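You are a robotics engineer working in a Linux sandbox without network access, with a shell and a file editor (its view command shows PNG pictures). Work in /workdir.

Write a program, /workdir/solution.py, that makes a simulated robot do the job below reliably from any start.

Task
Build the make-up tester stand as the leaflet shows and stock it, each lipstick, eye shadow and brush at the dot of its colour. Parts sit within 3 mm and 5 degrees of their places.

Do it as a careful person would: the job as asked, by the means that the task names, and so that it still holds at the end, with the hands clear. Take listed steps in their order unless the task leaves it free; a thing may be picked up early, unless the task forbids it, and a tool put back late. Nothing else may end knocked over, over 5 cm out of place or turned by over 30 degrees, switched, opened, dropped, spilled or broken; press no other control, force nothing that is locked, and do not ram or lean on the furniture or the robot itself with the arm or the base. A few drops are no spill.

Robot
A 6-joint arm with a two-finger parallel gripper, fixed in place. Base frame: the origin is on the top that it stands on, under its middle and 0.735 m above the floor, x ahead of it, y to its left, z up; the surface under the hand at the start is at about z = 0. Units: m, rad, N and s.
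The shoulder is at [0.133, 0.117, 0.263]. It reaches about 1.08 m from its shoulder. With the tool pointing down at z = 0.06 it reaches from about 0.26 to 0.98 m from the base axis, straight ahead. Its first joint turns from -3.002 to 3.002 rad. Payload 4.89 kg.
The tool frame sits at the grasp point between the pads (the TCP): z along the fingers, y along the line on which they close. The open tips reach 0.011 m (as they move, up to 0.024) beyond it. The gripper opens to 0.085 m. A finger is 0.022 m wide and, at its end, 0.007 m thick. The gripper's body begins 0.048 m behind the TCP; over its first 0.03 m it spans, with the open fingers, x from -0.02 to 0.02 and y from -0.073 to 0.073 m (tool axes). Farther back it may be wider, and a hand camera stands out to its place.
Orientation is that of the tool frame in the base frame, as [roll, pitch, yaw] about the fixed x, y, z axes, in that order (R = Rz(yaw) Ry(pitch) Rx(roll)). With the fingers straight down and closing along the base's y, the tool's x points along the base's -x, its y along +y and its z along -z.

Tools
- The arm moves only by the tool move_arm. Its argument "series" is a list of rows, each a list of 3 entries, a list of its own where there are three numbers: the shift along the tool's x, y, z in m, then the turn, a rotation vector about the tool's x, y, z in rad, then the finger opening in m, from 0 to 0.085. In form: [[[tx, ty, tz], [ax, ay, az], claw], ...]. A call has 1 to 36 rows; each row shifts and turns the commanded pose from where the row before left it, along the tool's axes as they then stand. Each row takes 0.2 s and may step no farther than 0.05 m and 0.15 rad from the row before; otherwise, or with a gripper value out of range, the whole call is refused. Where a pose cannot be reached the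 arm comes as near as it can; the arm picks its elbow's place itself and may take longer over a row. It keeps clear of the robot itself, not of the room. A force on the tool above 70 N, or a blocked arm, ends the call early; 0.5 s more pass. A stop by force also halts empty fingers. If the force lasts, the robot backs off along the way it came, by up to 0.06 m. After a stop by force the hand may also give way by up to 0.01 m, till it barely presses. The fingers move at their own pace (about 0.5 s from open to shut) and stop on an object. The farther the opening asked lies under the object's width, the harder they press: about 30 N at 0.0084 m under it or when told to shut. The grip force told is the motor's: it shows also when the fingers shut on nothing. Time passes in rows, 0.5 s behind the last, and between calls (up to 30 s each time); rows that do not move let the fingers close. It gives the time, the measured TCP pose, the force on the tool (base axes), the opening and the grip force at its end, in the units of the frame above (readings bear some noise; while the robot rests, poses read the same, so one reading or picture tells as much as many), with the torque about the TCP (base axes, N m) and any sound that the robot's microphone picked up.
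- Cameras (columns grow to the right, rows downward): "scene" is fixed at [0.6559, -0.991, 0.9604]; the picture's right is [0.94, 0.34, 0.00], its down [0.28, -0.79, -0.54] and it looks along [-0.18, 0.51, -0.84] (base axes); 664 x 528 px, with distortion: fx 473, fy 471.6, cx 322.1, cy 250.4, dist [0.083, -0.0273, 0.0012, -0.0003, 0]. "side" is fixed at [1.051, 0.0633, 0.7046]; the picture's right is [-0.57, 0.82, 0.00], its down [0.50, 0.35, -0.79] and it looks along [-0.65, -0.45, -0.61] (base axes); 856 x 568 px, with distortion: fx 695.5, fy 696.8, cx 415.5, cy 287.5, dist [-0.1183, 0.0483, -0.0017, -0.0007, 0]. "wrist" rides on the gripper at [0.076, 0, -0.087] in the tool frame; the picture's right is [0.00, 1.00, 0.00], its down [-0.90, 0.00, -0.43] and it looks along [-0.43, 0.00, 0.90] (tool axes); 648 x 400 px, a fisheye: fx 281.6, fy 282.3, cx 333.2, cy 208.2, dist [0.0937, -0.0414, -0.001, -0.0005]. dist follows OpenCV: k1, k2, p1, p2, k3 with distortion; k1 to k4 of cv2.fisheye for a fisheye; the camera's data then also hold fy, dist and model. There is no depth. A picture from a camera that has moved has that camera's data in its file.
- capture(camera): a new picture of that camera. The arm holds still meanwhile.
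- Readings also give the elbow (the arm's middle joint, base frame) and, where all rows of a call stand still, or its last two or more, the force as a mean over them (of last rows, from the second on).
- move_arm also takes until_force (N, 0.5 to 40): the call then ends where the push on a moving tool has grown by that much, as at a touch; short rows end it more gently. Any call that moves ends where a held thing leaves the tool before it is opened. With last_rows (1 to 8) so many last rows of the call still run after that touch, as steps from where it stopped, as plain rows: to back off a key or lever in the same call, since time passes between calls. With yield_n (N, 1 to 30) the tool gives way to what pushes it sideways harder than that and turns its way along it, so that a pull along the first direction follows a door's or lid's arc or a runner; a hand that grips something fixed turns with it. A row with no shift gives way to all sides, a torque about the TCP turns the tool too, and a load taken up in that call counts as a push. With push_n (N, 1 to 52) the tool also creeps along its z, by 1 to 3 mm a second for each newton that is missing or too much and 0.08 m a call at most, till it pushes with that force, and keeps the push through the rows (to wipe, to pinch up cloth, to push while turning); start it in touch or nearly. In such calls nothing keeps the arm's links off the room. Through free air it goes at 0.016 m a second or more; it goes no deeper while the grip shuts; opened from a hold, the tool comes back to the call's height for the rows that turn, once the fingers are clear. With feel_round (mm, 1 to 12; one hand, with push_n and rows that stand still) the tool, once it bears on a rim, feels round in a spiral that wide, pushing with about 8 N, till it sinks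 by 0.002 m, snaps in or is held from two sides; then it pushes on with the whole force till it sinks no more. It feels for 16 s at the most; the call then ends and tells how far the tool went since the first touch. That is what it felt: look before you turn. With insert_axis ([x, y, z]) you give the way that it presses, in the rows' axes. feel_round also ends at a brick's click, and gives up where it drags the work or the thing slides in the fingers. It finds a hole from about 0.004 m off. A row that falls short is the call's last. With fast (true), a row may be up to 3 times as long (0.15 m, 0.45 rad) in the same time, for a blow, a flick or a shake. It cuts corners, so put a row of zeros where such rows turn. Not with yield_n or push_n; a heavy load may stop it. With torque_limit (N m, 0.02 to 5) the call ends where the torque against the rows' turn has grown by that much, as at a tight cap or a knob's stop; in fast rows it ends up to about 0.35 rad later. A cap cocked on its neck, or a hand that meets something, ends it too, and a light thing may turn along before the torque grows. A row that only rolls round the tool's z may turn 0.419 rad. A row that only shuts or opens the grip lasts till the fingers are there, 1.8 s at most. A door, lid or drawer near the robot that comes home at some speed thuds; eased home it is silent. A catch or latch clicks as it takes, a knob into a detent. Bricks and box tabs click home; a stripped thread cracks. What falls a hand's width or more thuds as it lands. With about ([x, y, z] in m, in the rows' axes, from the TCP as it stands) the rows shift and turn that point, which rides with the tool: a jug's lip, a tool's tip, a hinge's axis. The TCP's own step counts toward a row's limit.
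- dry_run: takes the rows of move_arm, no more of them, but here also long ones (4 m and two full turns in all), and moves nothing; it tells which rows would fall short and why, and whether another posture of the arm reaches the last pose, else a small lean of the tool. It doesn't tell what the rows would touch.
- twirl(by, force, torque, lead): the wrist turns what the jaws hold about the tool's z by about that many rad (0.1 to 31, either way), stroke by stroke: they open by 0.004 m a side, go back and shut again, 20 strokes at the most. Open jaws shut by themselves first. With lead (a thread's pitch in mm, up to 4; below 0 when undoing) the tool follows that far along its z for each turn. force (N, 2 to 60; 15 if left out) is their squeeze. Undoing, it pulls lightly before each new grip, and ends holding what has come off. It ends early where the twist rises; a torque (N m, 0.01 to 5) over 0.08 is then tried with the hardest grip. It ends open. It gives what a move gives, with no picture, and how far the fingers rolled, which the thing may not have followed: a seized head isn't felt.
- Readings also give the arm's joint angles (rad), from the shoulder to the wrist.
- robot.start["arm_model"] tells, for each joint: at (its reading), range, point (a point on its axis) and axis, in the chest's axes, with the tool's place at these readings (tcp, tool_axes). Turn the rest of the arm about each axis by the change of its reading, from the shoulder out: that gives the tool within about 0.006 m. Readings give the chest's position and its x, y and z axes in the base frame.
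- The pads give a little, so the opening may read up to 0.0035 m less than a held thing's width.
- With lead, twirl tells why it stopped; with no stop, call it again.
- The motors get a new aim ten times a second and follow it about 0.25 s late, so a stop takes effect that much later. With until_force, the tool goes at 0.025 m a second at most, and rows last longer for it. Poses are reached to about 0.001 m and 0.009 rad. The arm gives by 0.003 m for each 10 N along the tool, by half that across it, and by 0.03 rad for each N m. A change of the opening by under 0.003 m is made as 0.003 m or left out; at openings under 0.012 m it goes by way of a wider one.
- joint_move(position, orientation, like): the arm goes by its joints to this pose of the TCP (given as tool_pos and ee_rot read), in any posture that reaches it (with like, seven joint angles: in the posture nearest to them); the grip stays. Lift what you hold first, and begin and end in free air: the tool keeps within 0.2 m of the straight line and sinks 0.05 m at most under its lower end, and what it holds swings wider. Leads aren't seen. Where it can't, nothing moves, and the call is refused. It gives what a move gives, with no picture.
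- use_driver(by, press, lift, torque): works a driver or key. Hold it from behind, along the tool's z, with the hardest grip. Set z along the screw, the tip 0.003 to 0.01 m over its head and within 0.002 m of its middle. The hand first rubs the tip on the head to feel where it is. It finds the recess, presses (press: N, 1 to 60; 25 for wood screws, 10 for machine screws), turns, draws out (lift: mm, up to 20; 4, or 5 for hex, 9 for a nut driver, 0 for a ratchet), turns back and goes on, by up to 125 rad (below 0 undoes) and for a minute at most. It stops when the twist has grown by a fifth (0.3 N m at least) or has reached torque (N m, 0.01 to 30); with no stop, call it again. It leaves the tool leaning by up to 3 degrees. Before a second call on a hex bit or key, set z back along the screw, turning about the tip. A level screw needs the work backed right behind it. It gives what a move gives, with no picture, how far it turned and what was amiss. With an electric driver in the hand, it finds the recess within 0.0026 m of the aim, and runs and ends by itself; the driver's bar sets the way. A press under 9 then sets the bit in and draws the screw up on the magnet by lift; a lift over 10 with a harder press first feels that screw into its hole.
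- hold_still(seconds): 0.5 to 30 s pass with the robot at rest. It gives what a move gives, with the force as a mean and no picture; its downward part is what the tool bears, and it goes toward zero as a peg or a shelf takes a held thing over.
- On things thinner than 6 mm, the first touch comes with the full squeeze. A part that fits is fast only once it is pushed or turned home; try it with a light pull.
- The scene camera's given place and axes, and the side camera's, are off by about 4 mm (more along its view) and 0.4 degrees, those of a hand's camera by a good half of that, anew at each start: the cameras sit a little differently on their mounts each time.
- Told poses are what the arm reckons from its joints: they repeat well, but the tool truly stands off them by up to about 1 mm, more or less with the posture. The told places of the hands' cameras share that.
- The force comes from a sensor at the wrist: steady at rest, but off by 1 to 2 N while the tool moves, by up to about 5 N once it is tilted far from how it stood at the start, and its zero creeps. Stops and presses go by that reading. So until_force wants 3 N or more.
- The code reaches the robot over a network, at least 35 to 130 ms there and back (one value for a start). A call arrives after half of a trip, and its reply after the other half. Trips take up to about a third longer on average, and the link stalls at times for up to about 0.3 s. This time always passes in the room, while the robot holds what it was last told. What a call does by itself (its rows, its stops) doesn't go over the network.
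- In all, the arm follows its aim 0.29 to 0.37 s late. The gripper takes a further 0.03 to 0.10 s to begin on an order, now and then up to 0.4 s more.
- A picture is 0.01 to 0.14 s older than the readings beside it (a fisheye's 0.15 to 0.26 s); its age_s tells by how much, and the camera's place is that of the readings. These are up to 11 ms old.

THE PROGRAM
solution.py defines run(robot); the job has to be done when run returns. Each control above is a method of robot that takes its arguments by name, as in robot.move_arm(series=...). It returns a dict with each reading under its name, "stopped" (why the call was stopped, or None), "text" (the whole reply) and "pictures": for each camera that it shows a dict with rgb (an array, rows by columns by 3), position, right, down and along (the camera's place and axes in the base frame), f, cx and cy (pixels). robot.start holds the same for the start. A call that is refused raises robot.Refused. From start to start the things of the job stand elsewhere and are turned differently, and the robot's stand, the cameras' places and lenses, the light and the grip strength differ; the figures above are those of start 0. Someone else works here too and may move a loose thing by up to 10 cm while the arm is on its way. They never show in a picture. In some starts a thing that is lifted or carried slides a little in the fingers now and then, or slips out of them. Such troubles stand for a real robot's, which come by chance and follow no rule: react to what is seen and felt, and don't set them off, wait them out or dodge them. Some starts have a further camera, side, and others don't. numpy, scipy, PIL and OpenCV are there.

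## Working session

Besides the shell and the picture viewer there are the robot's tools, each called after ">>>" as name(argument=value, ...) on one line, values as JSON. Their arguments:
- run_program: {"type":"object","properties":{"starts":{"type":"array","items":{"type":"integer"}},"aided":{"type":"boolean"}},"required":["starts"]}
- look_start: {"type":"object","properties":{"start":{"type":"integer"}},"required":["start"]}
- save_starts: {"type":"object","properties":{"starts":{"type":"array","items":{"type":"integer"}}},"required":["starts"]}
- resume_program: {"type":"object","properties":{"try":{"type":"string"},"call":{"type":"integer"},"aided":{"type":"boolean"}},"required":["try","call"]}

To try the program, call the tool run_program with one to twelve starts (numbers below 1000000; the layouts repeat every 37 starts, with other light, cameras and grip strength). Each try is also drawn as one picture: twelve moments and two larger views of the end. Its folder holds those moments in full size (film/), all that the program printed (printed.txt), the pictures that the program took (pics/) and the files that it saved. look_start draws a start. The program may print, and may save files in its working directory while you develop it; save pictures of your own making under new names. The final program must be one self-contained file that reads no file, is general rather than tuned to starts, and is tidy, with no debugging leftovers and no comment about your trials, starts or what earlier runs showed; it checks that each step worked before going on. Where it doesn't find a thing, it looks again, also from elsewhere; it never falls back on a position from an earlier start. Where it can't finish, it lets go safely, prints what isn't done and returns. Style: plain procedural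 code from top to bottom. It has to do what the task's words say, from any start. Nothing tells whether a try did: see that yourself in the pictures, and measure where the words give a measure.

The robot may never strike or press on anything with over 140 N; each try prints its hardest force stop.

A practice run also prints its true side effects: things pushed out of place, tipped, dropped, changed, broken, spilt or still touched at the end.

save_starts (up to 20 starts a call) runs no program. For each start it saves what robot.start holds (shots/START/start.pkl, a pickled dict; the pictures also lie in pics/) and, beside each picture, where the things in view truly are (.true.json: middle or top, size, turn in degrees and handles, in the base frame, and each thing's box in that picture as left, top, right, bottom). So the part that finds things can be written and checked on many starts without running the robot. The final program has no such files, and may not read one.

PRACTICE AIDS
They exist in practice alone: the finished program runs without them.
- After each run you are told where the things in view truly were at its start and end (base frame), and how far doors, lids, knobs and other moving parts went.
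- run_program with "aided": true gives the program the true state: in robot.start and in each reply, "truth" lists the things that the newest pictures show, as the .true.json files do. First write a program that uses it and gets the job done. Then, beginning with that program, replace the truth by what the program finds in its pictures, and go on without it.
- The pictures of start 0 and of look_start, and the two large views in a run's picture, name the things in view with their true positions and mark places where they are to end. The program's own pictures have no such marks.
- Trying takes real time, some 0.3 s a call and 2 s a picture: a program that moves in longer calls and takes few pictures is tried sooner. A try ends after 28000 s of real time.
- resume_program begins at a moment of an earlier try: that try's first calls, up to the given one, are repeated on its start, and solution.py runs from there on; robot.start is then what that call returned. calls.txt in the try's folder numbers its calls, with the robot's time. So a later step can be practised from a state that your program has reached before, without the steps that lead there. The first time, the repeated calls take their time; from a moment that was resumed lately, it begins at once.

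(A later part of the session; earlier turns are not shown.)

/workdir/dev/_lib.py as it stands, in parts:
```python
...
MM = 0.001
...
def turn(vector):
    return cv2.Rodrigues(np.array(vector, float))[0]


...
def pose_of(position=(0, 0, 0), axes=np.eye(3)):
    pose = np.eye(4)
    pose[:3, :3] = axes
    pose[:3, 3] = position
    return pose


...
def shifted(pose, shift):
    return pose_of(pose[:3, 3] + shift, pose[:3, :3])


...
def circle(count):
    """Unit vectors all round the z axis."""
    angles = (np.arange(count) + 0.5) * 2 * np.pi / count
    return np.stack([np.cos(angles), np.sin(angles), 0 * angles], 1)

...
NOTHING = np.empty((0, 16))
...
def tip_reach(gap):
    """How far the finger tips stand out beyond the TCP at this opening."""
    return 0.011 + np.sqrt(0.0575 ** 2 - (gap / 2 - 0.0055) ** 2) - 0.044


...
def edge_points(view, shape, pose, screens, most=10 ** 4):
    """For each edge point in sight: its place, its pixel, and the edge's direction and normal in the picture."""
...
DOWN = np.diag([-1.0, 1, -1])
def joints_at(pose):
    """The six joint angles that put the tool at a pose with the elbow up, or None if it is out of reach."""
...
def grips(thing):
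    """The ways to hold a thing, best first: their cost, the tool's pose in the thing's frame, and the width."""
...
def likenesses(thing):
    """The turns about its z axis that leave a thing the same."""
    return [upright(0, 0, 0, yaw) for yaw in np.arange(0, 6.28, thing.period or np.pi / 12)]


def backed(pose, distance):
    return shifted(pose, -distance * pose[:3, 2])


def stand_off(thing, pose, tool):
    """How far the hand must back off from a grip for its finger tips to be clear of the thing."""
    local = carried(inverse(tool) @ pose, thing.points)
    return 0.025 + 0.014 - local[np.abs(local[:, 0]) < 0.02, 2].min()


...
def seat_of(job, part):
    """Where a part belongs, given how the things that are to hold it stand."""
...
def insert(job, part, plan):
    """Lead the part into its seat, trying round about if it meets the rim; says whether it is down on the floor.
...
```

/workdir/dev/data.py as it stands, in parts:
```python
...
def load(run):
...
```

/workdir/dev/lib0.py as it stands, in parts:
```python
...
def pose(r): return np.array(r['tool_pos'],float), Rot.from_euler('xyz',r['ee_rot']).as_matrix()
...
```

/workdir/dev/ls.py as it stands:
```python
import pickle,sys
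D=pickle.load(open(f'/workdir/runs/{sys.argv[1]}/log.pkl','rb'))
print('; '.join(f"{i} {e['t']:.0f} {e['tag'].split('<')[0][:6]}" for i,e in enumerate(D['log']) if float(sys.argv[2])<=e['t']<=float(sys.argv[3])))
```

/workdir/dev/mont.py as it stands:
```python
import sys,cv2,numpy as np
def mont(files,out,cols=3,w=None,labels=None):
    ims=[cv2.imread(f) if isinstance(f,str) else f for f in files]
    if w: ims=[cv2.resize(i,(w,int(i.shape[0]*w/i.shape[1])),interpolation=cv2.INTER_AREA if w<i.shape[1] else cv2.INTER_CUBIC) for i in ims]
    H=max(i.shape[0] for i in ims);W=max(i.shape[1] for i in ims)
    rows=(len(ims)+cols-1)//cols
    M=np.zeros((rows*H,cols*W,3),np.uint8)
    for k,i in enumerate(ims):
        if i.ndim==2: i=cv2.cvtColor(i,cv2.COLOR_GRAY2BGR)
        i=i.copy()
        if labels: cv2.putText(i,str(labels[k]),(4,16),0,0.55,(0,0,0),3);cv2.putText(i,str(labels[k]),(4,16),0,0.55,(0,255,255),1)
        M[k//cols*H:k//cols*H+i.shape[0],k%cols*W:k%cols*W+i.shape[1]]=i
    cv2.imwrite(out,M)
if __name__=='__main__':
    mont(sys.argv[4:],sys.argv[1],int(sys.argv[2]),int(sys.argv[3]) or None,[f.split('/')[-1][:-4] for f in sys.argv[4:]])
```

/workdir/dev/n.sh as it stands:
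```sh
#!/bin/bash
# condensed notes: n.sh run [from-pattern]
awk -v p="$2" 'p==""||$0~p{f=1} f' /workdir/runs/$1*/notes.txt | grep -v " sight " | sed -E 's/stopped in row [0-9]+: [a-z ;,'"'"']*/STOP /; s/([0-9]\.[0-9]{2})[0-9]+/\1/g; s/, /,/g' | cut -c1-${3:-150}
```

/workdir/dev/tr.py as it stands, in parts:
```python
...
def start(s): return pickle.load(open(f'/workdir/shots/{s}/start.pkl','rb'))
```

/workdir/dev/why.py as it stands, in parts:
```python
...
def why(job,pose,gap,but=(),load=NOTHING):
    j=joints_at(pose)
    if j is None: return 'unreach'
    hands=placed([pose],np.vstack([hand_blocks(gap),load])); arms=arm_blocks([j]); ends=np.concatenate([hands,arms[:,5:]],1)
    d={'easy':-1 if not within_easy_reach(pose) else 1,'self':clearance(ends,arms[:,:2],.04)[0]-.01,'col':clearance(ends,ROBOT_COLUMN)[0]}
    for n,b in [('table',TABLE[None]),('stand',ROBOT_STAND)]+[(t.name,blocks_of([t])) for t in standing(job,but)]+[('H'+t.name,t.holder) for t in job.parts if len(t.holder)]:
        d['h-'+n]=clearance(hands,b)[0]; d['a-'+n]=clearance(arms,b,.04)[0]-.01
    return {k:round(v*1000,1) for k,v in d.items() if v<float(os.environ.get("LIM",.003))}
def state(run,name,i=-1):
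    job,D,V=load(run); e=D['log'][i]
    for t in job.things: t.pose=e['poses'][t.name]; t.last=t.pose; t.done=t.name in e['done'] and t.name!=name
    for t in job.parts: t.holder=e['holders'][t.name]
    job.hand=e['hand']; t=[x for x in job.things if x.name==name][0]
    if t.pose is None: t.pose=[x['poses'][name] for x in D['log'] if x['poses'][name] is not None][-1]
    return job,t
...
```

View /workdir/v/a.png

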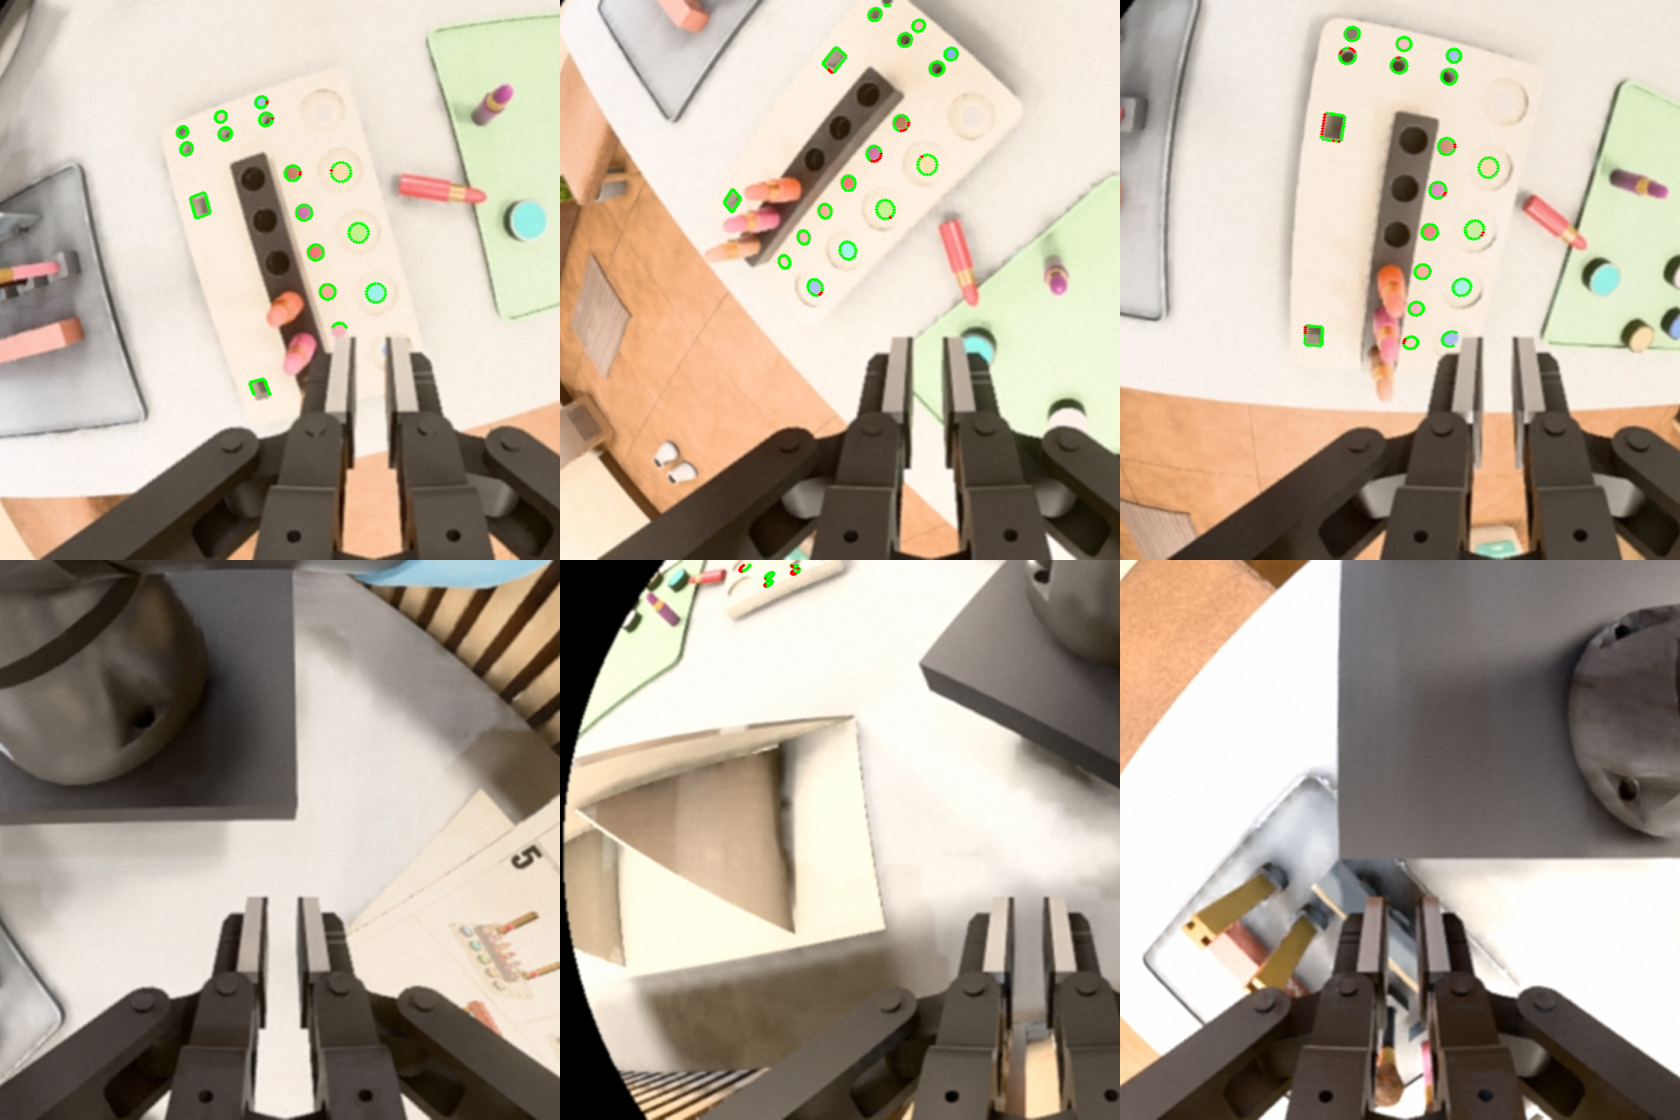

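```bash
cd /workdir; for r in runs/018*; do echo "== $r"; grep -E "DROP|slide|detour|no plan|no way|unseen|leans|neighbour" $r/notes.txt | cut -c1-100|head -12; done; dev/n.sh 018_start71 "===== mirror" 180 | grep -v confirm.*brush | head -40
```

```text
== runs/018_start60
== runs/018_start61
 295.0 DROP red lipstick [0.5607, 0.0373, 0.0955]
== runs/018_start62
 449.1 slide 3.4423
 613.1 slide 24.6658
 738.7 DROP header [0.3919, -0.8346, 0.1263]
 788.8 DROP header [0.4304, -0.8166, 0.1165]
== runs/018_start63
 809.2 slide -0.6302
== runs/018_start64
 257.3 unseen beige lipstick False
1044.5 detour False
1044.5 no plan
== runs/018_start65
== runs/018_start66
== runs/018_start67
 256.3 slide 2.9947
 268.1 slide 2.7071
 395.0 slide 2.9817
 406.9 slide 2.981
 418.6 slide 2.7812
 430.5 slide 2.4858
 713.4 DROP right post [0.439, -0.0997, 0.0954]
== runs/018_start68
== runs/018_start69
 671.9 DROP header [0.4023, -0.7434, 0.1096]
 696.4 detour True
 731.5 detour True
== runs/018_start70
== runs/018_start71
 691.9 no plan
 709.4 no plan
 726.4 no plan
 743.9 no plan
 761.1 no plan
 778.3 no plan
 795.8 no plan
 812.9 no plan
 830.1 no plan
 847.3 no plan
 864.8 no plan
 881.7 no plan
 691.9 ===== mirror
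 691.9 no plan
 691.9 visit [0.20,-0.20,0.0]
 709.4 confirm header [-0.09,-0.25,1.00] 0.84 0.83 0.75
 709.4 no plan
 709.4 visit [0.20,-0.20,0.0]
 726.4 confirm header [-0.01,-0.16,-0.15] 0.82 0.84 0.76
 726.4 no plan
 726.4 visit [0.20,-0.20,0.0]
 743.9 confirm header [-0.44,-0.01,0.90] 0.80 0.78 0.71
 743.9 no plan
 743.9 visit [0.20,-0.20,0.0]
 761.1 confirm header [0.21,-0.05,-0.38] 0.81 0.82 0.73
 761.1 no plan
 761.1 visit [0.20,-0.20,0.0]
 778.3 confirm header [0.36,-0.03,-0.87] 0.83 0.83 0.74
 778.3 no plan
 778.3 ===== mirror
 778.3 visit [0.20,-0.20,0.0]
 795.8 confirm header [0.04,-0.01,0.09] 0.83 0.85 0.76
 795.8 no plan
 795.8 visit [0.20,-0.20,0.0]
 812.9 confirm header [-0.64,-0.04,1.23] 0.82 0.78 0.70
 812.9 no plan
 812.9 visit [0.20,-0.20,0.0]
 830.1 confirm header [0.50,0.11,-0.84] 0.83 0.82 0.74
 830.1 no plan
 830.1 visit [0.20,-0.20,0.0]
 847.3 confirm header [-0.24,-0.14,0.36] 0.83 0.81 0.72
 847.3 no plan
 847.3 visit [0.20,-0.20,0.0]
 864.8 confirm header [0.32,0.16,-0.39] 0.81 0.83 0.75
 864.8 no plan
 864.8 visit [0.20,-0.20,0.0]
 881.7 confirm header [-0.13,-0.13,-0.39] 0.83 0.82 0.74
 881.7 no plan
 904.6 leaflet gap 0.00 [-3.1,-0.7,2.2]
 909.0 carried None [-2.2,-0.6,-1.5] 0.00
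```

View /workdir/runs/018_start71/film.png

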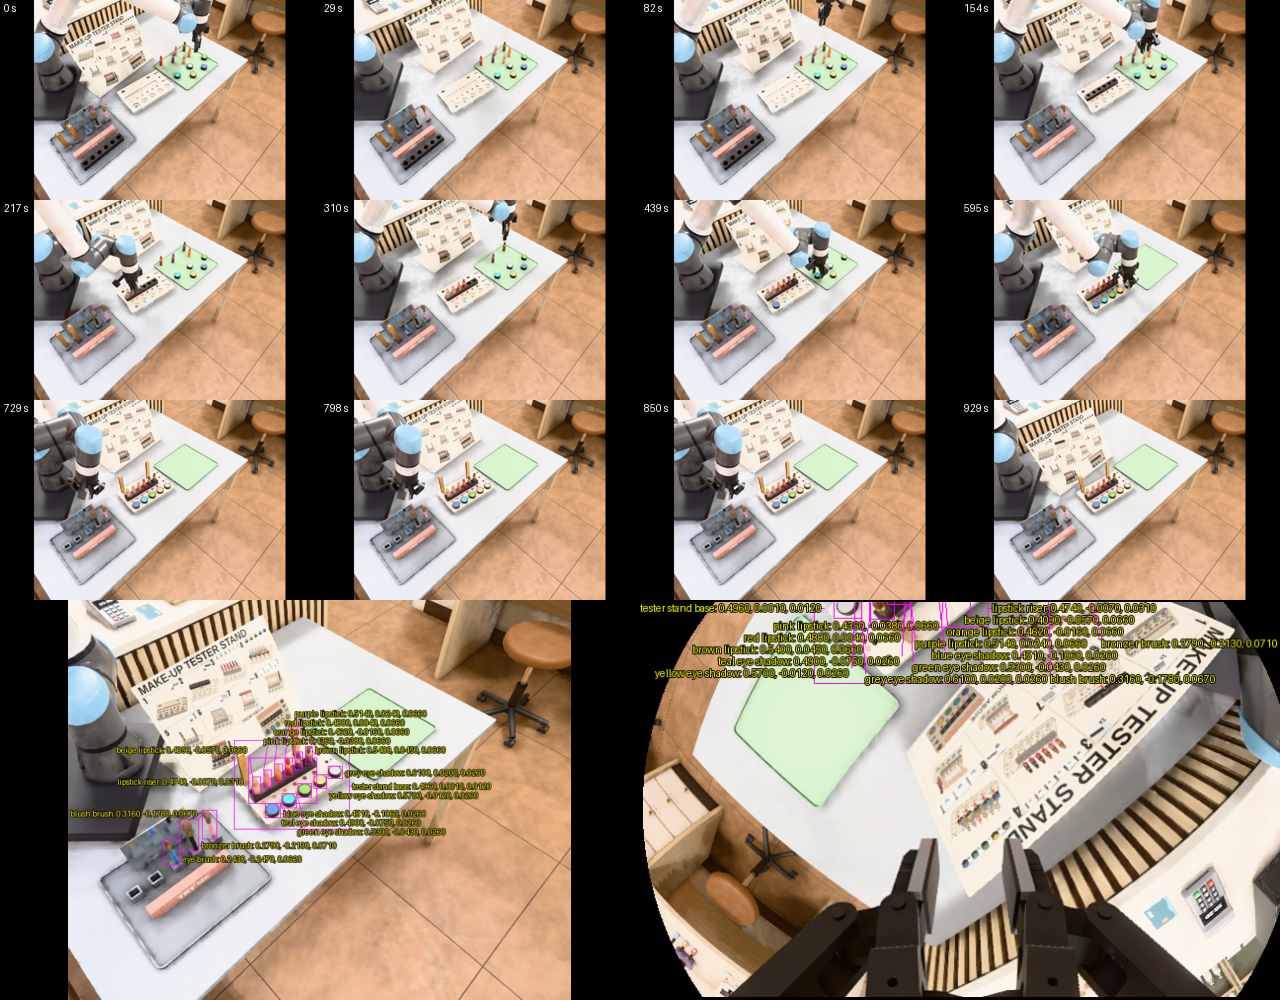

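```bash
cd /workdir/dev; cat > /tmp/w.py <<'E'
import sys; sys.path.insert(0,'/workdir/dev')
from why import *
job,t=state(sys.argv[1],sys.argv[2],int(sys.argv[3])); print(t.pose.round(3))
seen=set()
for cost,tool,w in grips(t):
    tilt=round(np.degrees(np.arctan2(tool[0,2],-tool[2,2]))); x=round((tool[:3,3]+tool[:3,2]*.015)[0]*40)*25
    if (tilt,x) in seen or abs(tilt)>45 or x not in (0,50): continue
    seen.add((tilt,x))
    print(tilt,x,'take',[(why(job,t.pose@l@tool,w+.006,[t]), None if joints_at(t.pose@l@tool) is None else joints_at(t.pose@l@tool).round(2).tolist()) for l in likenesses(t)],'put',[why(job,seat_of(job,t)@l@tool,w+.006,[t]) for l in likenesses(t)])
E
python3 ls.py 018_start71 685 712; python3 /tmp/w.py 018_start71 mirror -8 | sed 's/np.float64//g'| cut -c1-260; cd ..; dev/n.sh 018_start64 "===== header" 180 | grep -v "sits.*\(lipstick\|shadow\)" | head -120
```

```text
89 689 put_in; 90 692 side_v; 91 699 view_f; 92 703 view_f; 93 709 view_f
[[ 0.728 -0.685 -0.016  0.203]
 [ 0.686  0.728  0.017 -0.205]
 [-0.001 -0.023  1.     0.004]
 [ 0.     0.     0.     1.   ]]
0 0 take [('unreach', None), ('unreach', None)] put [{}, {}]
15 0 take [({'easy': -1000, 'self': (2.6), 'a-stand': (2.9)}, [-1.76, -0.17, 2.78, 2.41, 1.4, -2.54]), ('unreach', None)] put [{}, {}]
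-15 0 take [('unreach', None), ({'easy': -1000, 'self': (2.6), 'a-stand': (2.9)}, [-1.76, -0.17, 2.78, 2.41, 1.4, 0.61])] put [{}, {}]
30 0 take [({'h-stand': (-3.4), 'a-stand': (-25.6)}, [-1.89, -0.04, 2.68, 2.18, 1.31, -2.72]), ('unreach', None)] put [{'easy': -1000}, {}]
-30 0 take [('unreach', None), ({'h-stand': (-3.4), 'a-stand': (-25.6)}, [-1.89, -0.04, 2.68, 2.18, 1.31, 0.42])] put [{}, {'easy': -1000}]
0 50 take [('unreach', None), ('unreach', None)] put [{}, {}]
15 50 take [('unreach', None), ('unreach', None)] put [{}, {}]
-15 50 take [('unreach', None), ({'h-stand': (-1.3), 'a-stand': (-21.5)}, [-1.87, -0.1, 2.72, 2.4, 1.42, 0.49])] put [{'h-right post': (-1.0)}, {'h-left post': (-1.0)}]
45 0 take [({'easy': -1000, 'h-stand': (-2.7), 'a-stand': (-42.1)}, [-1.98, 0.1, 2.56, 1.92, 1.27, -2.86]), ({'easy': -1000, 'h-bronzer brush': (-2.8)}, [-0.77, 0.32, 2.79, 3.09, 2.36, 1.64])] put ['unreach', {}]
-45 0 take [({'easy': -1000, 'h-bronzer brush': (-2.8)}, [-0.77, 0.32, 2.79, 3.09, 2.36, -1.51]), ({'h-stand': (-2.7), 'a-stand': (-42.1)}, [-1.98, 0.1, 2.56, 1.92, 1.27, 0.28])] put [{}, 'unreach']
30 50 take [({'a-stand': (-5.0), 'h-bronzer brush': (-2.5)}, [-1.79, -0.11, 2.76, 2.21, 1.27, -2.62]), ('unreach', None)] put [{'h-left post': (-8.2)}, {'h-right post': (-8.2)}]
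-30 50 take [({'easy': -1000, 'h-blush brush': (1.2), 'h-bronzer brush': (-2.5)}, [-0.78, 0.16, 2.78, 2.95, 2.1, -1.53]), ({'h-stand': (0.4), 'a-stand': (-41.5)}, [-1.97, 0.04, 2.6, 2.16, 1.35, 0.35])] put [{'h-right post': (-1.0)}, 'unreach']
-45 50 take [({'h-blush brush': (-3.5)}, [-0.58, 0.32, 2.7, 2.81, 2.34, -1.24]), ({'a-stand': (-46.0)}, [-2.03, 0.21, 2.47, 1.94, 1.31, 0.24])] put [{'h-right post': (-2.0)}, 'unreach']
45 50 take [({'easy': -1000, 'a-stand': (-27.6)}, [-1.91, 0.01, 2.64, 1.94, 1.22, -2.8]), ('unreach', None)] put [{'easy': -1000, 'self': (-3.5), 'h-left post': (-17.4)}, {'h-right post': (-17.4)}]
 804.7 ===== header
 811.1 confirm header [3.29,4.66,0.00] 0.53 0.39 0.34
 815.4 confirm header [-0.46,-3.05,0.00] 0.89 0.27 0.18
 815.4 confirm header [-7.96,-11.58,3.26] 0.66 0.59 0.49
 817.9 confirm header [-6.74,-9.54,0.00] 0.72 0.54 0.41
 817.9 confirm header [-5.64,-7.97,0.21] 0.63 0.71 0.56
 820.3 confirm header [-5.58,-7.69,0.00] 0.66 0.88 0.65
 820.3 confirm header [-0.65,-1.08,0.09] 0.62 0.93 0.70
 824.4 confirm header [0.93,1.50,0.00] 0.54 0.88 0.71
 828.4 confirm header [-0.72,-0.96,0.00] 0.67 0.69 0.69
 828.4 confirm header [0.04,0.01,0.01] 0.61 0.77 0.69
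 828.4 plan header 0.31 15.0 [-23.93,0.0,28.66] 0.03 at [382.59,-184.50,6.34] [-0.0,-0.00]
 835.8 grip None [-0.11,0.19,0.19] 0.02 17.0 [-0.3,0.9,1.0]
 837.8 lifted 0.02 -1.6
 849.0 hold [0.14,0.18,-0.01] [-0.00,0.02,0.05] 0.41 0.27
 849.0 hold [2.07,0.28,0.84] [-0.02,-2.00,0.06] 0.39 0.25
 849.0 host base [-1.18,-0.46,0.00] [0.0,0.0,-0.03] 0.92 0.09
 849.0 host left post [0.02,0.00,0.01] [-0.18,0.53,-0.21] 0.62 0.21
 849.0 host right post [0.00,-0.18,-0.00] [0.33,0.47,-0.04] 0.83 0.08
 854.3 touch 4 True [-0.14,-0.19,1.93] [-0.2,0.7,0.7] [-0.1,-0.03,0.05]
 855.5 touch 12 True [-0.35,-0.36,0.73] [-0.6,0.3,-1.2] [-0.05,-0.07,0.03]
 862.1 host base [0.38,-0.09,0.00] [-0.0,0.0,-0.14] 0.99 0.21
 862.1 host left post [0.02,0.01,-0.0] [0.07,-0.17,-0.09] 0.73 0.09
 862.1 host right post [0.07,-0.02,0.0] [-0.44,-0.46,0.02] 0.92 0.14
 862.1 sits? header [0.06,0.25,-0.04] 0.57 0.59 0.61 0.55
 862.1 ===== blush brush
 880.0 confirm blush brush [-3.15,0.66,0.00] 0.64 0.68 0.54
 882.8 confirm blush brush [-2.05,-3.01,0.00] 0.63 0.63 0.51
 882.8 confirm blush brush [5.16,4.59,2.17] 0.69 0.74 0.61
 882.8 plan blush brush 0.88 37.5 [6.67,6.67,78.29] 0.02 at [393.04,-59.45,5.33] [-0.00,-0.00]
 890.8 grip None [0.21,0.11,-0.30] 0.01 19.2 [-0.9,-2.3,0.0]
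 893.0 lifted 0.01 -0.7
 904.2 hold [-0.02,-0.16,-0.00] [-0.07,-0.00,-0.00] 0.47 0.22
 904.2 hold [2.32,-0.09,0.33] [-0.07,-1.81,0.00] 0.54 0.25
 904.2 host base [-0.08,0.79,0.01] [0.0,0.00,-0.26] 0.72 0.45
 909.8 touch 4 True [-0.11,0.56,0.71] [0.6,2.1,1.3] [-0.26,0.03,0.03]
 916.7 host base [0.02,-0.17,0.02] [0.0,0.00,0.21] 0.64 0.35
 916.7 sits? blush brush [0.27,-0.25,0.23] 0.07 0.56 0.77 0.30
 916.7 ===== eye brush
 920.6 confirm eye brush [-3.58,2.06,0.00] 0.45 0.86 0.68
 923.9 confirm eye brush [1.35,-0.02,-0.00] 0.30 0.88 0.69
 923.9 confirm eye brush [0.61,-1.96,1.10] 0.45 0.82 0.65
 923.9 plan eye brush 0.44 22.5 [-0.0,-5.93,80.31] 0.02 at [334.36,-144.35,5.03] [-0.01,0.00]
 932.2 grip None [0.36,-0.12,0.93] 0.01 19.5 [0.1,1.0,0.6]
 934.3 lifted 0.01 -0.2
 939.9 hold [-0.32,-0.11,-0.00] [-0.03,-0.00,-0.00] 0.44 0.22
 939.9 hold [2.02,-0.02,0.17] [-0.01,-1.49,-0.00] 0.53 0.27
 939.9 host base [-0.01,0.21,0.00] [0.0,0.00,-0.35] 0.64 0.33
 944.7 touch 4 True [0.45,0.14,16.39] [-0.3,1.1,0.7] [-0.18,0.02,-0.07]
 946.6 touch 12 True [0.38,0.30,0.70] [0.2,0.9,2.2] [-0.14,0.04,-0.02]
 953.3 host base [0.00,-0.26,0.00] [0.0,0.0,0.56] 0.64 0.31
 953.3 sits? eye brush [-0.39,-0.57,0.44] 0.17 0.63 0.59 0.22
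 953.3 ===== bronzer brush
 959.1 confirm bronzer brush [-2.45,1.03,0.0] 0.78 0.68 0.55
 966.4 confirm bronzer brush [-1.35,-1.82,-0.00] 0.52 0.88 0.70
 966.4 confirm bronzer brush [2.41,1.54,0.83] 0.57 0.78 0.63
 966.4 plan bronzer brush 1.23 37.5 [6.67,6.67,67.29] 0.02 at [363.35,-102.00,4.79] [-0.00,0.00]
 974.4 grip None [-0.29,0.07,0.12] 0.01 19.6 [-0.1,-2.6,-0.8]
 976.5 lifted 0.01 -0.2
 986.5 hold [0.38,-0.30,0.02] [-0.03,-0.02,-0.00] 0.86 0.30
 986.5 hold [0.71,-0.28,0.12] [-0.04,-0.64,-0.00] 0.86 0.30
 986.5 host base [0.24,-0.01,-0.00] [-0.0,0.0,-0.33] 0.97 0.20
 992.1 touch 4 True [0.49,0.43,0.21] [-0.2,-1.3,0.2] [0.21,0.05,-0.11]
 999.6 host base [-0.10,0.32,-0.00] [0.0,0.0,0.04] 0.69 0.10
 999.6 sits? bronzer brush [0.24,-0.26,0.22] 0.15 0.41 0.80 0.33
 999.6 ===== inspection
1012.8 host base [-0.67,-0.23,0.00] [-0.0,-0.0,0.38] 0.72 0.30
1012.8 host base [0.00,0.02,0.00] [0.0,0.0,0.01] 0.76 0.28
1012.8 host riser [0.78,-0.98,-0.02] [0.0,-0.0,-0.15] 0.93 0.42
1019.8 host base [-0.07,-1.22,-0.00] [0.0,0.0,-0.18] 0.94 0.23
1019.8 host riser [-0.00,0.45,-0.00] [-0.0,-0.0,0.16] 0.86 0.20
1019.8 sits? header [0.29,-0.29,1.52] 0.51 0.33 0.27 0.25
1019.8 host base [0.08,1.20,0.00] [0.0,-0.0,0.16] 0.71 0.29
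1019.8 host left post [0.20,-0.03,-0.00] [0.31,0.62,0.12] 0.54 0.09
1019.8 host right post [0.08,0.06,-0.0] [0.03,0.41,0.18] 0.65 0.11
1019.8 sits? header [0.35,-0.30,-0.06] 0.59 0.31 0.33 0.29
1027.5 host base [-0.26,0.14,-0.00] [0.0,0.0,-0.01] 0.72 0.17
1027.5 host left post [0.0,0.0,0.0] [0.0,0.0,0.0] 0.0 0.0
1027.5 host right post [0.0,0.0,0.0] [0.0,0.0,0.0] 0.0 0.0
1027.5 sits? header [-0.60,-0.38,0.48] 0.30 0.24 0.31 0.29
1035.4 host base [-0.26,0.06,-0.00] [0.0,0.0,0.05] 0.87 0.24
1035.4 host left post [0.00,-0.04,-0.0] [0.07,0.00,0.00] 0.24 0.02
1035.4 host right post [0.02,0.02,-0.0] [-0.04,0.05,-0.04] 0.13 0.01
1035.4 sits? header [-0.00,-0.31,0.30] 0.15 0.44 0.24 0.24
1035.4 confirm header [8.41,-6.30,-0.36] 0.43 0.28 0.28
1044.5 sits? eye brush [0.15,-1.04,-0.41] 0.28 0.62 0.64 0.16
1044.5 sits? blush brush [0.60,-0.98,0.17] 0.35 0.62 0.81 0.28
1044.5 sits? bronzer brush [0.80,-1.10,0.42] 0.43 0.59 0.44 0.14
1044.5 ===== header
1044.5 detour False
1044.5 no plan
1044.5 visit [0.62,0.09,0.0]
1085.4 visit [0.85,0.16,0.0]
1096.8 visit [0.64,0.28,0.0]
1111.4 visit [0.42,0.16,0.0]
1125.1 visit [0.62,0.09,0.0]
1137.3 visit [0.68,0.21,0.0]
1153.1 visit [0.85,0.16,0.0]
1165.2 visit [0.42,0.16,0.0]
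1181.2 visit [0.42,-0.09,0.0]
1192.8 visit [0.64,-0.21,0.0]
1208.7 visit [0.85,-0.09,0.0]
1222.0 visit [1.09,0.18,0.0]
1235.6 visit [0.92,0.42,0.0]
1247.8 visit [0.64,0.51,0.0]
1260.0 visit [0.36,0.42,0.0]
1272.5 visit [0.18,0.18,0.0]
1305.4 SHORT (np.float64(0.00),np.float64(0.00)) [-0.73,-0.46,0.0,2.52,1.48,1.39,0.26] t: 1305.4 tool_pos: [0.25,0.05,0.20] ee_rot: [-3.14,-0.59,2.09] wrist_force: [-0.6,1.5,-0.3] 
1305.4 visit [0.18,-0.11,0.0]
1318.5 visit [0.36,-0.35,0.0]
1330.2 ===== header
1330.2 visit [0.62,0.09,0.0]
1345.6 visit [0.85,0.16,0.0]
1357.1 visit [0.64,0.28,0.0]
1373.1 visit [0.42,0.16,0.0]
1386.9 visit [0.62,0.09,0.0]
1399.3 visit [0.85,0.16,0.0]
1410.3 visit [0.64,0.28,0.0]
1420.9 visit [0.42,0.16,0.0]
1431.6 visit [0.42,-0.09,0.0]
```

```bash
cd /workdir; python3 dev/ls.py 018_start64 855 865;  python3 dev/ls.py 018_start64 800 830; python3 dev/ls.py 018_start64 1000 1046; grep sight runs/018_start64/notes.txt | awk '$1>1040 && $1<1090' | cut -c1-130; cat dev/sh2.py
```

```text
133 859 put_in; 134 862 side_v
122 802 view_f; 123 805 view_f; 124 811 side_v; 125 815 come_n; 126 818 come_n; 127 820 come_n; 128 824 side_v; 129 828 come_n
150 1005 view_f; 151 1009 view_f; 152 1013 view_f; 153 1016 view_f; 154 1020 view_f; 155 1024 view_f; 156 1028 view_f; 157 1030 view_f; 158 1035 view_f; 159 1038 view_f; 160 1041 view_f; 161 1044 view_f
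1044.5 sight header [0.6258, 0.0887, 0.0361] 1.0 0.2495 0.4845 0.5108 0.3908
1044.5 sight header [0.6577, 0.067, 0.0363] 1.0 0.2427 0.4722 0.5103 0.3535
1044.5 sight header [0.6344, 0.0867, 0.0372] 0.0091 0.241 0.439 0.4938 0.2898
from data import *
# usage: sh2.py run "name,name" idx... : full pictures with overlays of several things at their logged poses (NEXT=1: next entry's)
run,names=sys.argv[1],sys.argv[2].split(','); job,D,V=load(run)
ims=[]; sc=float(os.environ.get('SC',1)); N=int(os.environ.get('N',2)); nx=int(os.environ.get('NEXT',0))
for a in sys.argv[3:]:
    i=int(a); e0=D['log'][i]; e=D['log'][min(i+nx,len(D['log'])-1)]; v=V[i]
    im=cv2.resize(cv2.imread(v.file),None,fx=sc,fy=sc,interpolation=cv2.INTER_CUBIC)
    for t in job.things:
        if t.name not in names and t.kind not in names: continue
        pose=e0['hand']@(e if e['load']==t.name else e0)['hold'] if e0['load']==t.name else e['poses'][t.name]
        if pose is None: continue
        for p in edge_points(v,t.shape,pose,NOTHING)[1]: cv2.circle(im,tuple(np.int32((p+.5)*sc*16-8)),int(12*sc**.5),(0,255,0),-1,cv2.LINE_AA,4)
    cv2.putText(im,f"{i} t={e0['t']:.0f}",(4,14),0,.5,(0,0,255),1); ims.append(im)
cv2.imwrite('/workdir/v/a.png',np.vstack([np.hstack(ims[i:i+N]+[ims[0]*0]*(N-len(ims[i:i+N]))) for i in range(0,len(ims),N)]))
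```

```bash
cd /workdir/dev; cat > /tmp/o.py <<'E'
import sys; sys.path.insert(0,'/workdir/dev')
from data import *
job,D,V=load('018_start64'); h=[t for t in job.parts if t.kind=='header'][0]; ims=[]
for i in (124,125,128,150,151,152,155,157,158):
    v=V[i]; im=cv2.imread(v.file); p=D['log'][150 if i>140 else 129]['poses']['header']
    for q in edge_points(v,h.shape,p,NOTHING)[1][::3]: cv2.circle(im,tuple(np.int32(q*16)),12,(0,255,0),-1,cv2.LINE_AA,4)
    ims.append(im)
cv2.imwrite('/workdir/v/a.png',np.vstack([np.hstack(ims[i:i+3]) for i in (0,3,6)]))
E
python3 /tmp/o.py
```

```text
(no output)
```

View /workdir/v/a.png

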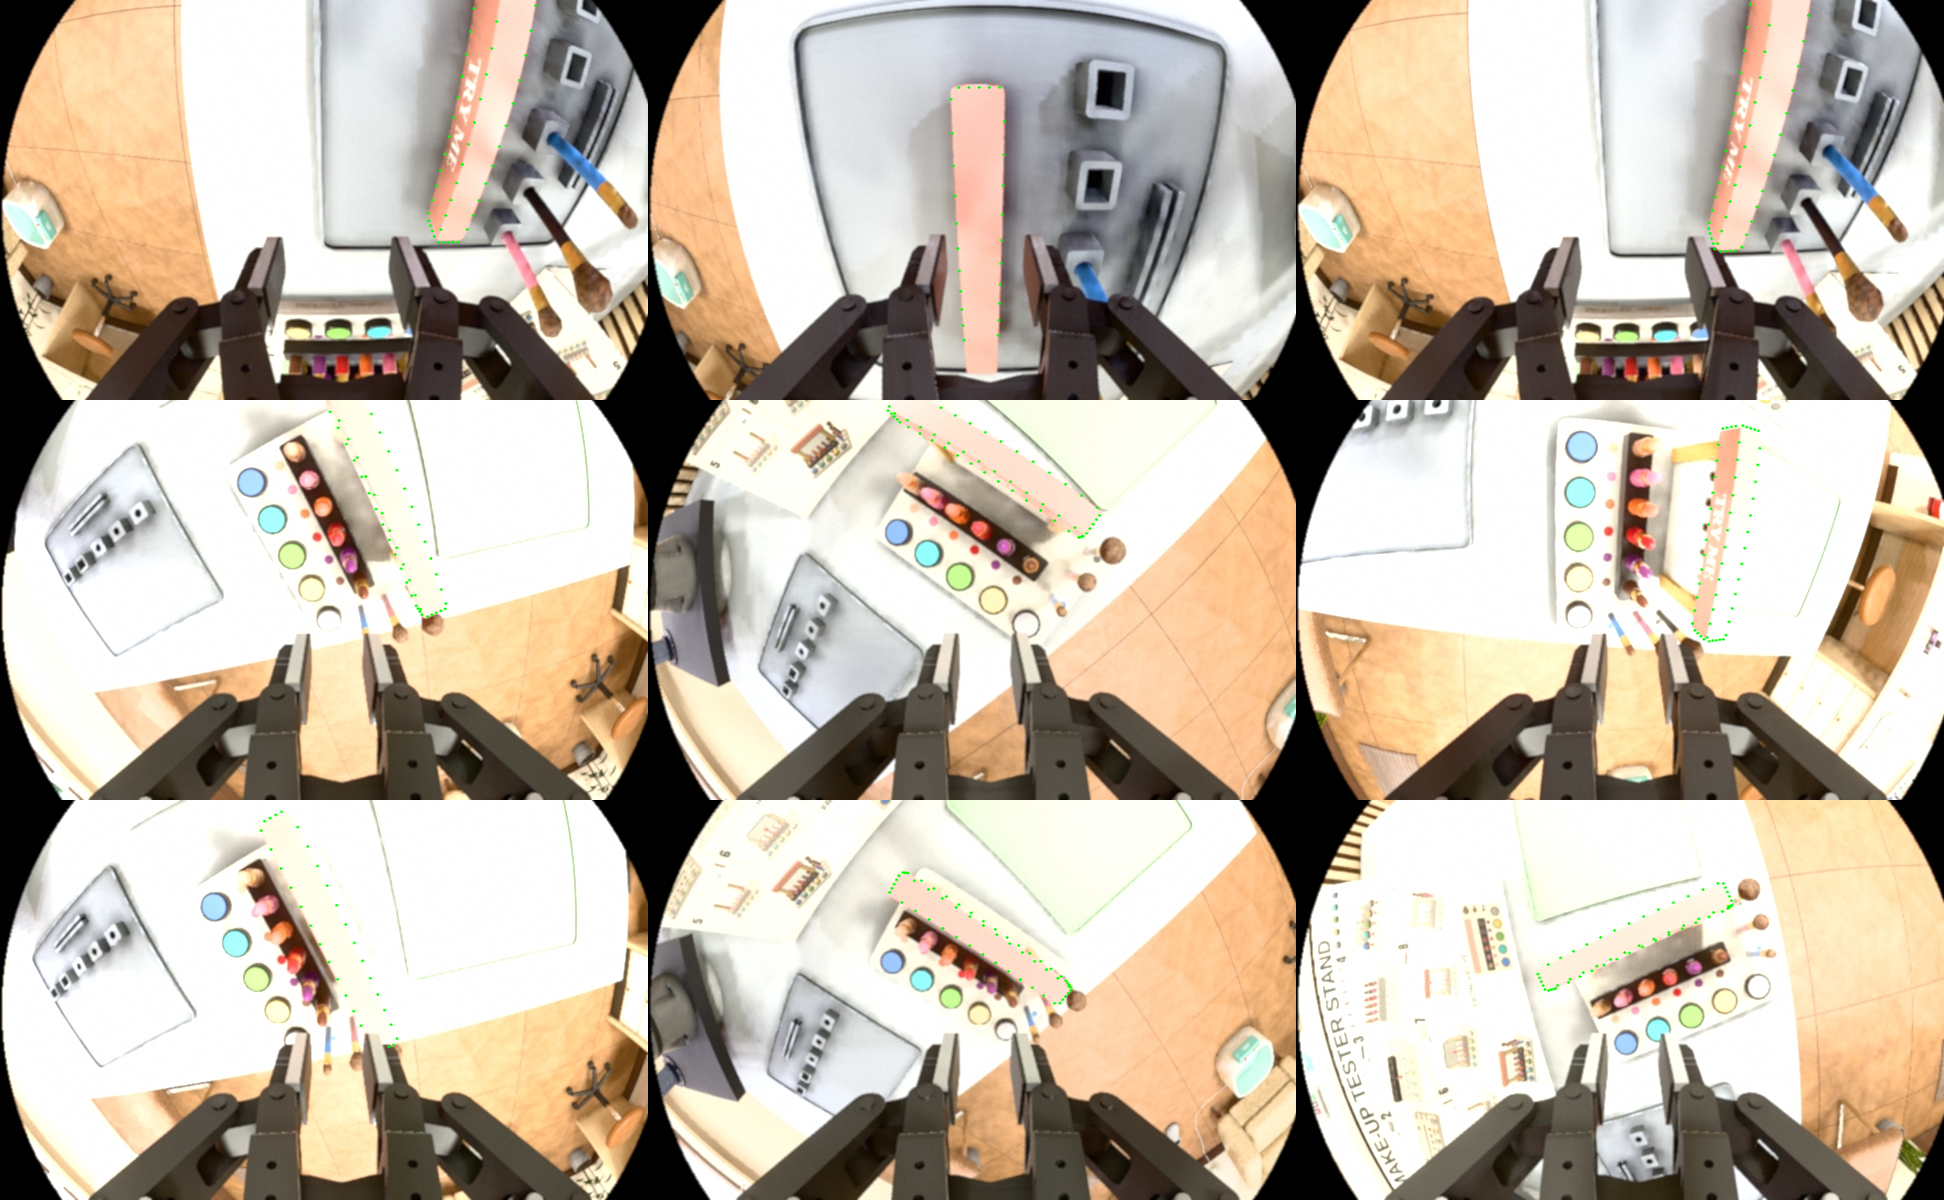

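```bash
cd /workdir/dev; cat > /tmp/w.py <<'E'
import sys; sys.path.insert(0,'/workdir/dev')
from why import *
job,t=state('018_start71','mirror',-8)
print([ (j['range']) for j in job.robot.start['arm_model']['joints']] if 'joints' in job.robot.start['arm_model'] else job.robot.start['arm_model'])
w=.004
for z in (86,92):
 for tilt in (0,7.5,15,22.5,-37.5,-45,-52.5,-60):
  for x in (-25,0,25,50,65):
    axes=turn(Y*np.radians(tilt))@DOWN
    tool=pose_of((x*MM,0,z*MM)+axes[:,2]*(-1*MM-tip_reach(w)),axes)
    h=t.pose@tool; j=joints_at(h)
    if j is None or j[2]>2.77: continue
    a=why(job,h,w+.006,[t]); b=why(job,backed(h,stand_off(t,np.eye(4),tool)),w+.006,[t]); c=why(job,shifted(h,Z*.03),w+.006,[t])
    print(z,tilt,x,j[2].round(3),a,b,c,'put',[why(job,seat_of(job,t)@l@tool,w+.006,[t]) for l in likenesses(t)])
E
python3 /tmp/w.py | sed 's/np.float64//g'| cut -c1-230
```

```text
{'at': [0.09617, 0.69639, 0.0, 1.38562, 2.082, 1.56957, 0.09599], 'range': [[-2.96706, 2.96706], [-1.65806, 1.95477], [0.0, 0.0], [0.03491, 2.86234], [-1.15192, 4.76475], [-2.96706, 2.96706], [-3.05433, 3.05433]], 'point': [[0.06,
86 22.5 65 2.769 {'easy': -1000} {} {} put [{'h-right post': (-2.0)}, {'easy': -1000, 'self': (0.2), 'h-left post': (-2.0)}]
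86 -37.5 -25 2.554 {'easy': -1000, 'a-stand': (-44.1)} {'easy': -1000, 'a-stand': (-52.1)} {'easy': -1000, 'a-stand': (-44.1)} put ['unreach', {'h-right post': (1.5)}]
86 -37.5 0 2.598 {'easy': -1000, 'a-stand': (-36.9)} {'easy': -1000, 'a-stand': (-45.8)} {'easy': -1000, 'a-stand': (-36.9)} put ['unreach', {}]
86 -37.5 25 2.64 {'a-stand': (-28.8)} {'easy': -1000, 'a-stand': (-38.5)} {'a-stand': (-28.8)} put [{'easy': -1000}, {}]
86 -37.5 50 2.678 {'a-stand': (-19.6)} {'a-stand': (-31.1)} {'a-stand': (-19.6)} put [{'h-left post': (-1.3)}, {'h-right post': (-1.3)}]
86 -37.5 65 2.699 {'a-stand': (-13.5), 'h-bronzer brush': (2.9)} {'a-stand': (-26.0)} {'a-stand': (-13.5)} put [{'h-left post': (-4.2), 'h-right post': (-0.2)}, {'h-left post': (-0.2), 'h-right post': (-4.2)}]
86 -45 -25 2.495 {'easy': -1000, 'a-stand': (-50.3)} {'easy': -1000, 'a-stand': (-51.4)} {'easy': -1000, 'a-stand': (-50.3)} put ['unreach', {'h-right post': (-1.0)}]
86 -45 0 2.544 {'easy': -1000, 'h-stand': (2.2), 'a-stand': (-44.1)} {'easy': -1000, 'a-stand': (-46.0)} {'easy': -1000, 'a-stand': (-44.1)} put ['unreach', {}]
86 -45 25 2.589 {'easy': -1000, 'a-stand': (-37.0)} {'easy': -1000, 'a-stand': (-47.8)} {'easy': -1000, 'a-stand': (-37.0)} put ['unreach', {}]
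86 -45 50 2.633 {'easy': -1000, 'a-stand': (-28.9)} {'easy': -1000, 'a-stand': (-41.8)} {'easy': -1000, 'a-stand': (-28.9)} put ['unreach', {'h-right post': (-12.4)}]
86 -45 65 2.657 {'easy': -1000, 'a-stand': (-23.6)} {'easy': -1000, 'a-stand': (-37.6)} {'easy': -1000, 'a-stand': (-23.6)} put [{'easy': -1000, 'h-left post': (-22.0), 'h-right post': (0.9)}, {'h-left post': (0.9), 'h-right post'
86 -52.5 -25 2.435 {'easy': -1000, 'a-stand': (-47.0)} {'easy': -1000, 'a-stand': (-57.0)} {'easy': -1000, 'a-stand': (-47.0)} put ['unreach', {'h-right post': (-1.0)}]
86 -52.5 0 2.487 {'easy': -1000, 'h-stand': (-2.7), 'a-stand': (-41.8)} {'easy': -1000, 'a-stand': (-52.4)} {'easy': -1000, 'a-stand': (-41.8)} put ['unreach', {'h-right post': (-0.4)}]
86 -52.5 25 2.536 {'easy': -1000, 'h-stand': (0.6), 'a-stand': (-43.2)} {'easy': -1000, 'a-stand': (-48.0)} {'easy': -1000, 'a-stand': (-43.2)} put ['unreach', {'h-right post': (-1.7)}]
86 -52.5 50 2.583 {'easy': -1000, 'a-stand': (-36.0)} {'easy': -1000, 'a-stand': (-42.2)} {'easy': -1000, 'a-stand': (-36.0)} put ['unreach', {'h-right post': (-21.5)}]
86 -52.5 65 2.61 {'easy': -1000, 'a-stand': (-31.2)} {'easy': -1000, 'a-stand': (-46.6)} {'easy': -1000, 'a-stand': (-31.2)} put ['unreach', {'h-left post': (2.0), 'h-right post': (-22.0)}]
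86 -60 -25 2.375 {'easy': -1000, 'h-stand': (2.9), 'a-stand': (-50.5)} {'easy': -1000, 'a-stand': (-60.6)} {'easy': -1000, 'a-stand': (-50.5)} put ['unreach', {'h-right post': (-1.0)}]
86 -60 0 2.429 {'easy': -1000, 'h-stand': (-7.8), 'a-stand': (-45.4)} {'easy': -1000, 'a-stand': (-58.1)} {'easy': -1000, 'a-stand': (-45.4)} put ['unreach', {'h-right post': (-10.6)}]
86 -60 25 2.481 {'easy': -1000, 'h-stand': (-6.4), 'a-stand': (-39.7)} {'easy': -1000, 'a-stand': (-54.5)} {'easy': -1000, 'a-stand': (-39.7)} put ['unreach', {'h-right post': (-4.7)}]
86 -60 50 2.53 {'easy': -1000, 'h-stand': (0.5), 'a-stand': (-41.2)} {'easy': -1000, 'a-stand': (-49.5)} {'easy': -1000, 'a-stand': (-41.2)} put ['unreach', {'h-right post': (-22.0)}]
86 -60 65 2.559 {'easy': -1000, 'a-stand': (-36.9)} {'easy': -1000, 'a-stand': (-46.6)} {'easy': -1000, 'a-stand': (-36.9)} put ['unreach', {'h-right post': (-22.0)}]
92 22.5 65 2.762 {'easy': -1000} {} {} put [{'h-right post': (-2.0)}, {'easy': -1000, 'h-left post': (-2.0)}]
92 -37.5 -25 2.548 {'easy': -1000, 'a-stand': (-44.1)} {'easy': -1000, 'a-stand': (-50.9)} {'easy': -1000, 'a-stand': (-44.1)} put ['unreach', {}]
92 -37.5 0 2.592 {'easy': -1000, 'a-stand': (-37.0)} {'easy': -1000, 'a-stand': (-44.3)} {'easy': -1000, 'a-stand': (-37.0)} put ['unreach', {}]
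92 -37.5 25 2.633 {'a-stand': (-28.9)} {'easy': -1000, 'a-stand': (-37.7)} {'a-stand': (-28.9)} put [{'easy': -1000}, {}]
92 -37.5 50 2.671 {'a-stand': (-19.7)} {'a-stand': (-29.2)} {'a-stand': (-19.7)} put [{}, {}]
92 -37.5 65 2.692 {'a-stand': (-13.6)} {'a-stand': (-23.9)} {'a-stand': (-13.6)} put [{'h-left post': (1.8), 'h-right post': (-0.2)}, {'h-left post': (-0.2), 'h-right post': (1.8)}]
92 -45 -25 2.49 {'easy': -1000, 'a-stand': (-50.4)} {'easy': -1000, 'a-stand': (-50.1)} {'easy': -1000, 'a-stand': (-50.4)} put ['unreach', {'h-right post': (1.5)}]
92 -45 0 2.538 {'easy': -1000, 'a-stand': (-44.2)} {'easy': -1000, 'a-stand': (-45.6)} {'easy': -1000, 'a-stand': (-44.2)} put ['unreach', {}]
92 -45 25 2.584 {'easy': -1000, 'a-stand': (-37.1)} {'easy': -1000, 'a-stand': (-47.1)} {'easy': -1000, 'a-stand': (-37.1)} put ['unreach', {}]
92 -45 50 2.627 {'easy': -1000, 'a-stand': (-29.0)} {'easy': -1000, 'a-stand': (-40.0)} {'easy': -1000, 'a-stand': (-29.0)} put [{'easy': -1000, 'self': (-4.4), 'h-left post': (-8.2)}, {'h-right post': (-8.2)}]
92 -45 65 2.651 {'easy': -1000, 'a-stand': (-23.7)} {'easy': -1000, 'a-stand': (-35.6)} {'easy': -1000, 'a-stand': (-23.7)} put [{'easy': -1000, 'h-left post': (-17.2), 'h-right post': (0.9)}, {'h-left post': (0.9), 'h-right post'
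92 -52.5 -25 2.432 {'easy': -1000, 'a-stand': (-47.1)} {'easy': -1000, 'a-stand': (-55.8)} {'easy': -1000, 'a-stand': (-47.1)} put ['unreach', {'h-right post': (-1.0)}]
92 -52.5 0 2.483 {'easy': -1000, 'a-stand': (-41.9)} {'easy': -1000, 'a-stand': (-51.0)} {'easy': -1000, 'a-stand': (-41.9)} put ['unreach', {}]
92 -52.5 25 2.532 {'easy': -1000, 'a-stand': (-43.3)} {'easy': -1000, 'a-stand': (-46.5)} {'easy': -1000, 'a-stand': (-43.3)} put ['unreach', {'h-right post': (2.0)}]
92 -52.5 50 2.579 {'easy': -1000, 'a-stand': (-36.1)} {'easy': -1000, 'a-stand': (-47.6)} {'easy': -1000, 'a-stand': (-36.1)} put ['unreach', {'h-right post': (-17.9)}]
92 -52.5 65 2.605 {'easy': -1000, 'a-stand': (-31.3)} {'easy': -1000, 'a-stand': (-44.7)} {'easy': -1000, 'a-stand': (-31.3)} put ['unreach', {'h-left post': (2.0), 'h-right post': (-22.0)}]
92 -60 -25 2.372 {'easy': -1000, 'a-stand': (-50.6)} {'easy': -1000, 'a-stand': (-60.3)} {'easy': -1000, 'a-stand': (-50.6)} put ['unreach', {'h-right post': (-1.0)}]
92 -60 0 2.426 {'easy': -1000, 'h-stand': (-1.8), 'a-stand': (-45.5)} {'easy': -1000, 'a-stand': (-56.9)} {'easy': -1000, 'a-stand': (-45.5)} put ['unreach', {'h-right post': (-5.4)}]
92 -60 25 2.478 {'easy': -1000, 'h-stand': (-0.4), 'a-stand': (-39.8)} {'easy': -1000, 'a-stand': (-52.2)} {'easy': -1000, 'a-stand': (-39.8)} put ['unreach', {'h-right post': (-3.3)}]
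92 -60 50 2.527 {'easy': -1000, 'a-stand': (-41.3)} {'easy': -1000, 'a-stand': (-47.9)} {'easy': -1000, 'a-stand': (-41.3)} put ['unreach', {'h-right post': (-22.0)}]
92 -60 65 2.556 {'easy': -1000, 'a-stand': (-37.0)} {'easy': -1000, 'a-stand': (-44.9)} {'easy': -1000, 'a-stand': (-37.0)} put ['unreach', {'h-right post': (-22.0)}]
```

```bash
cd /workdir; python3 dev/mont.py v/b.png 2 900 runs/018_start61/pics/000_scene.png runs/018_start60/pics/000_scene.png $(ls runs/018_start61/pics/*_wrist.png | tail -4 | head -1) $(ls runs/018_start71/pics/*_wrist.png | sed -n 93p)
```

```text
(no output)
```

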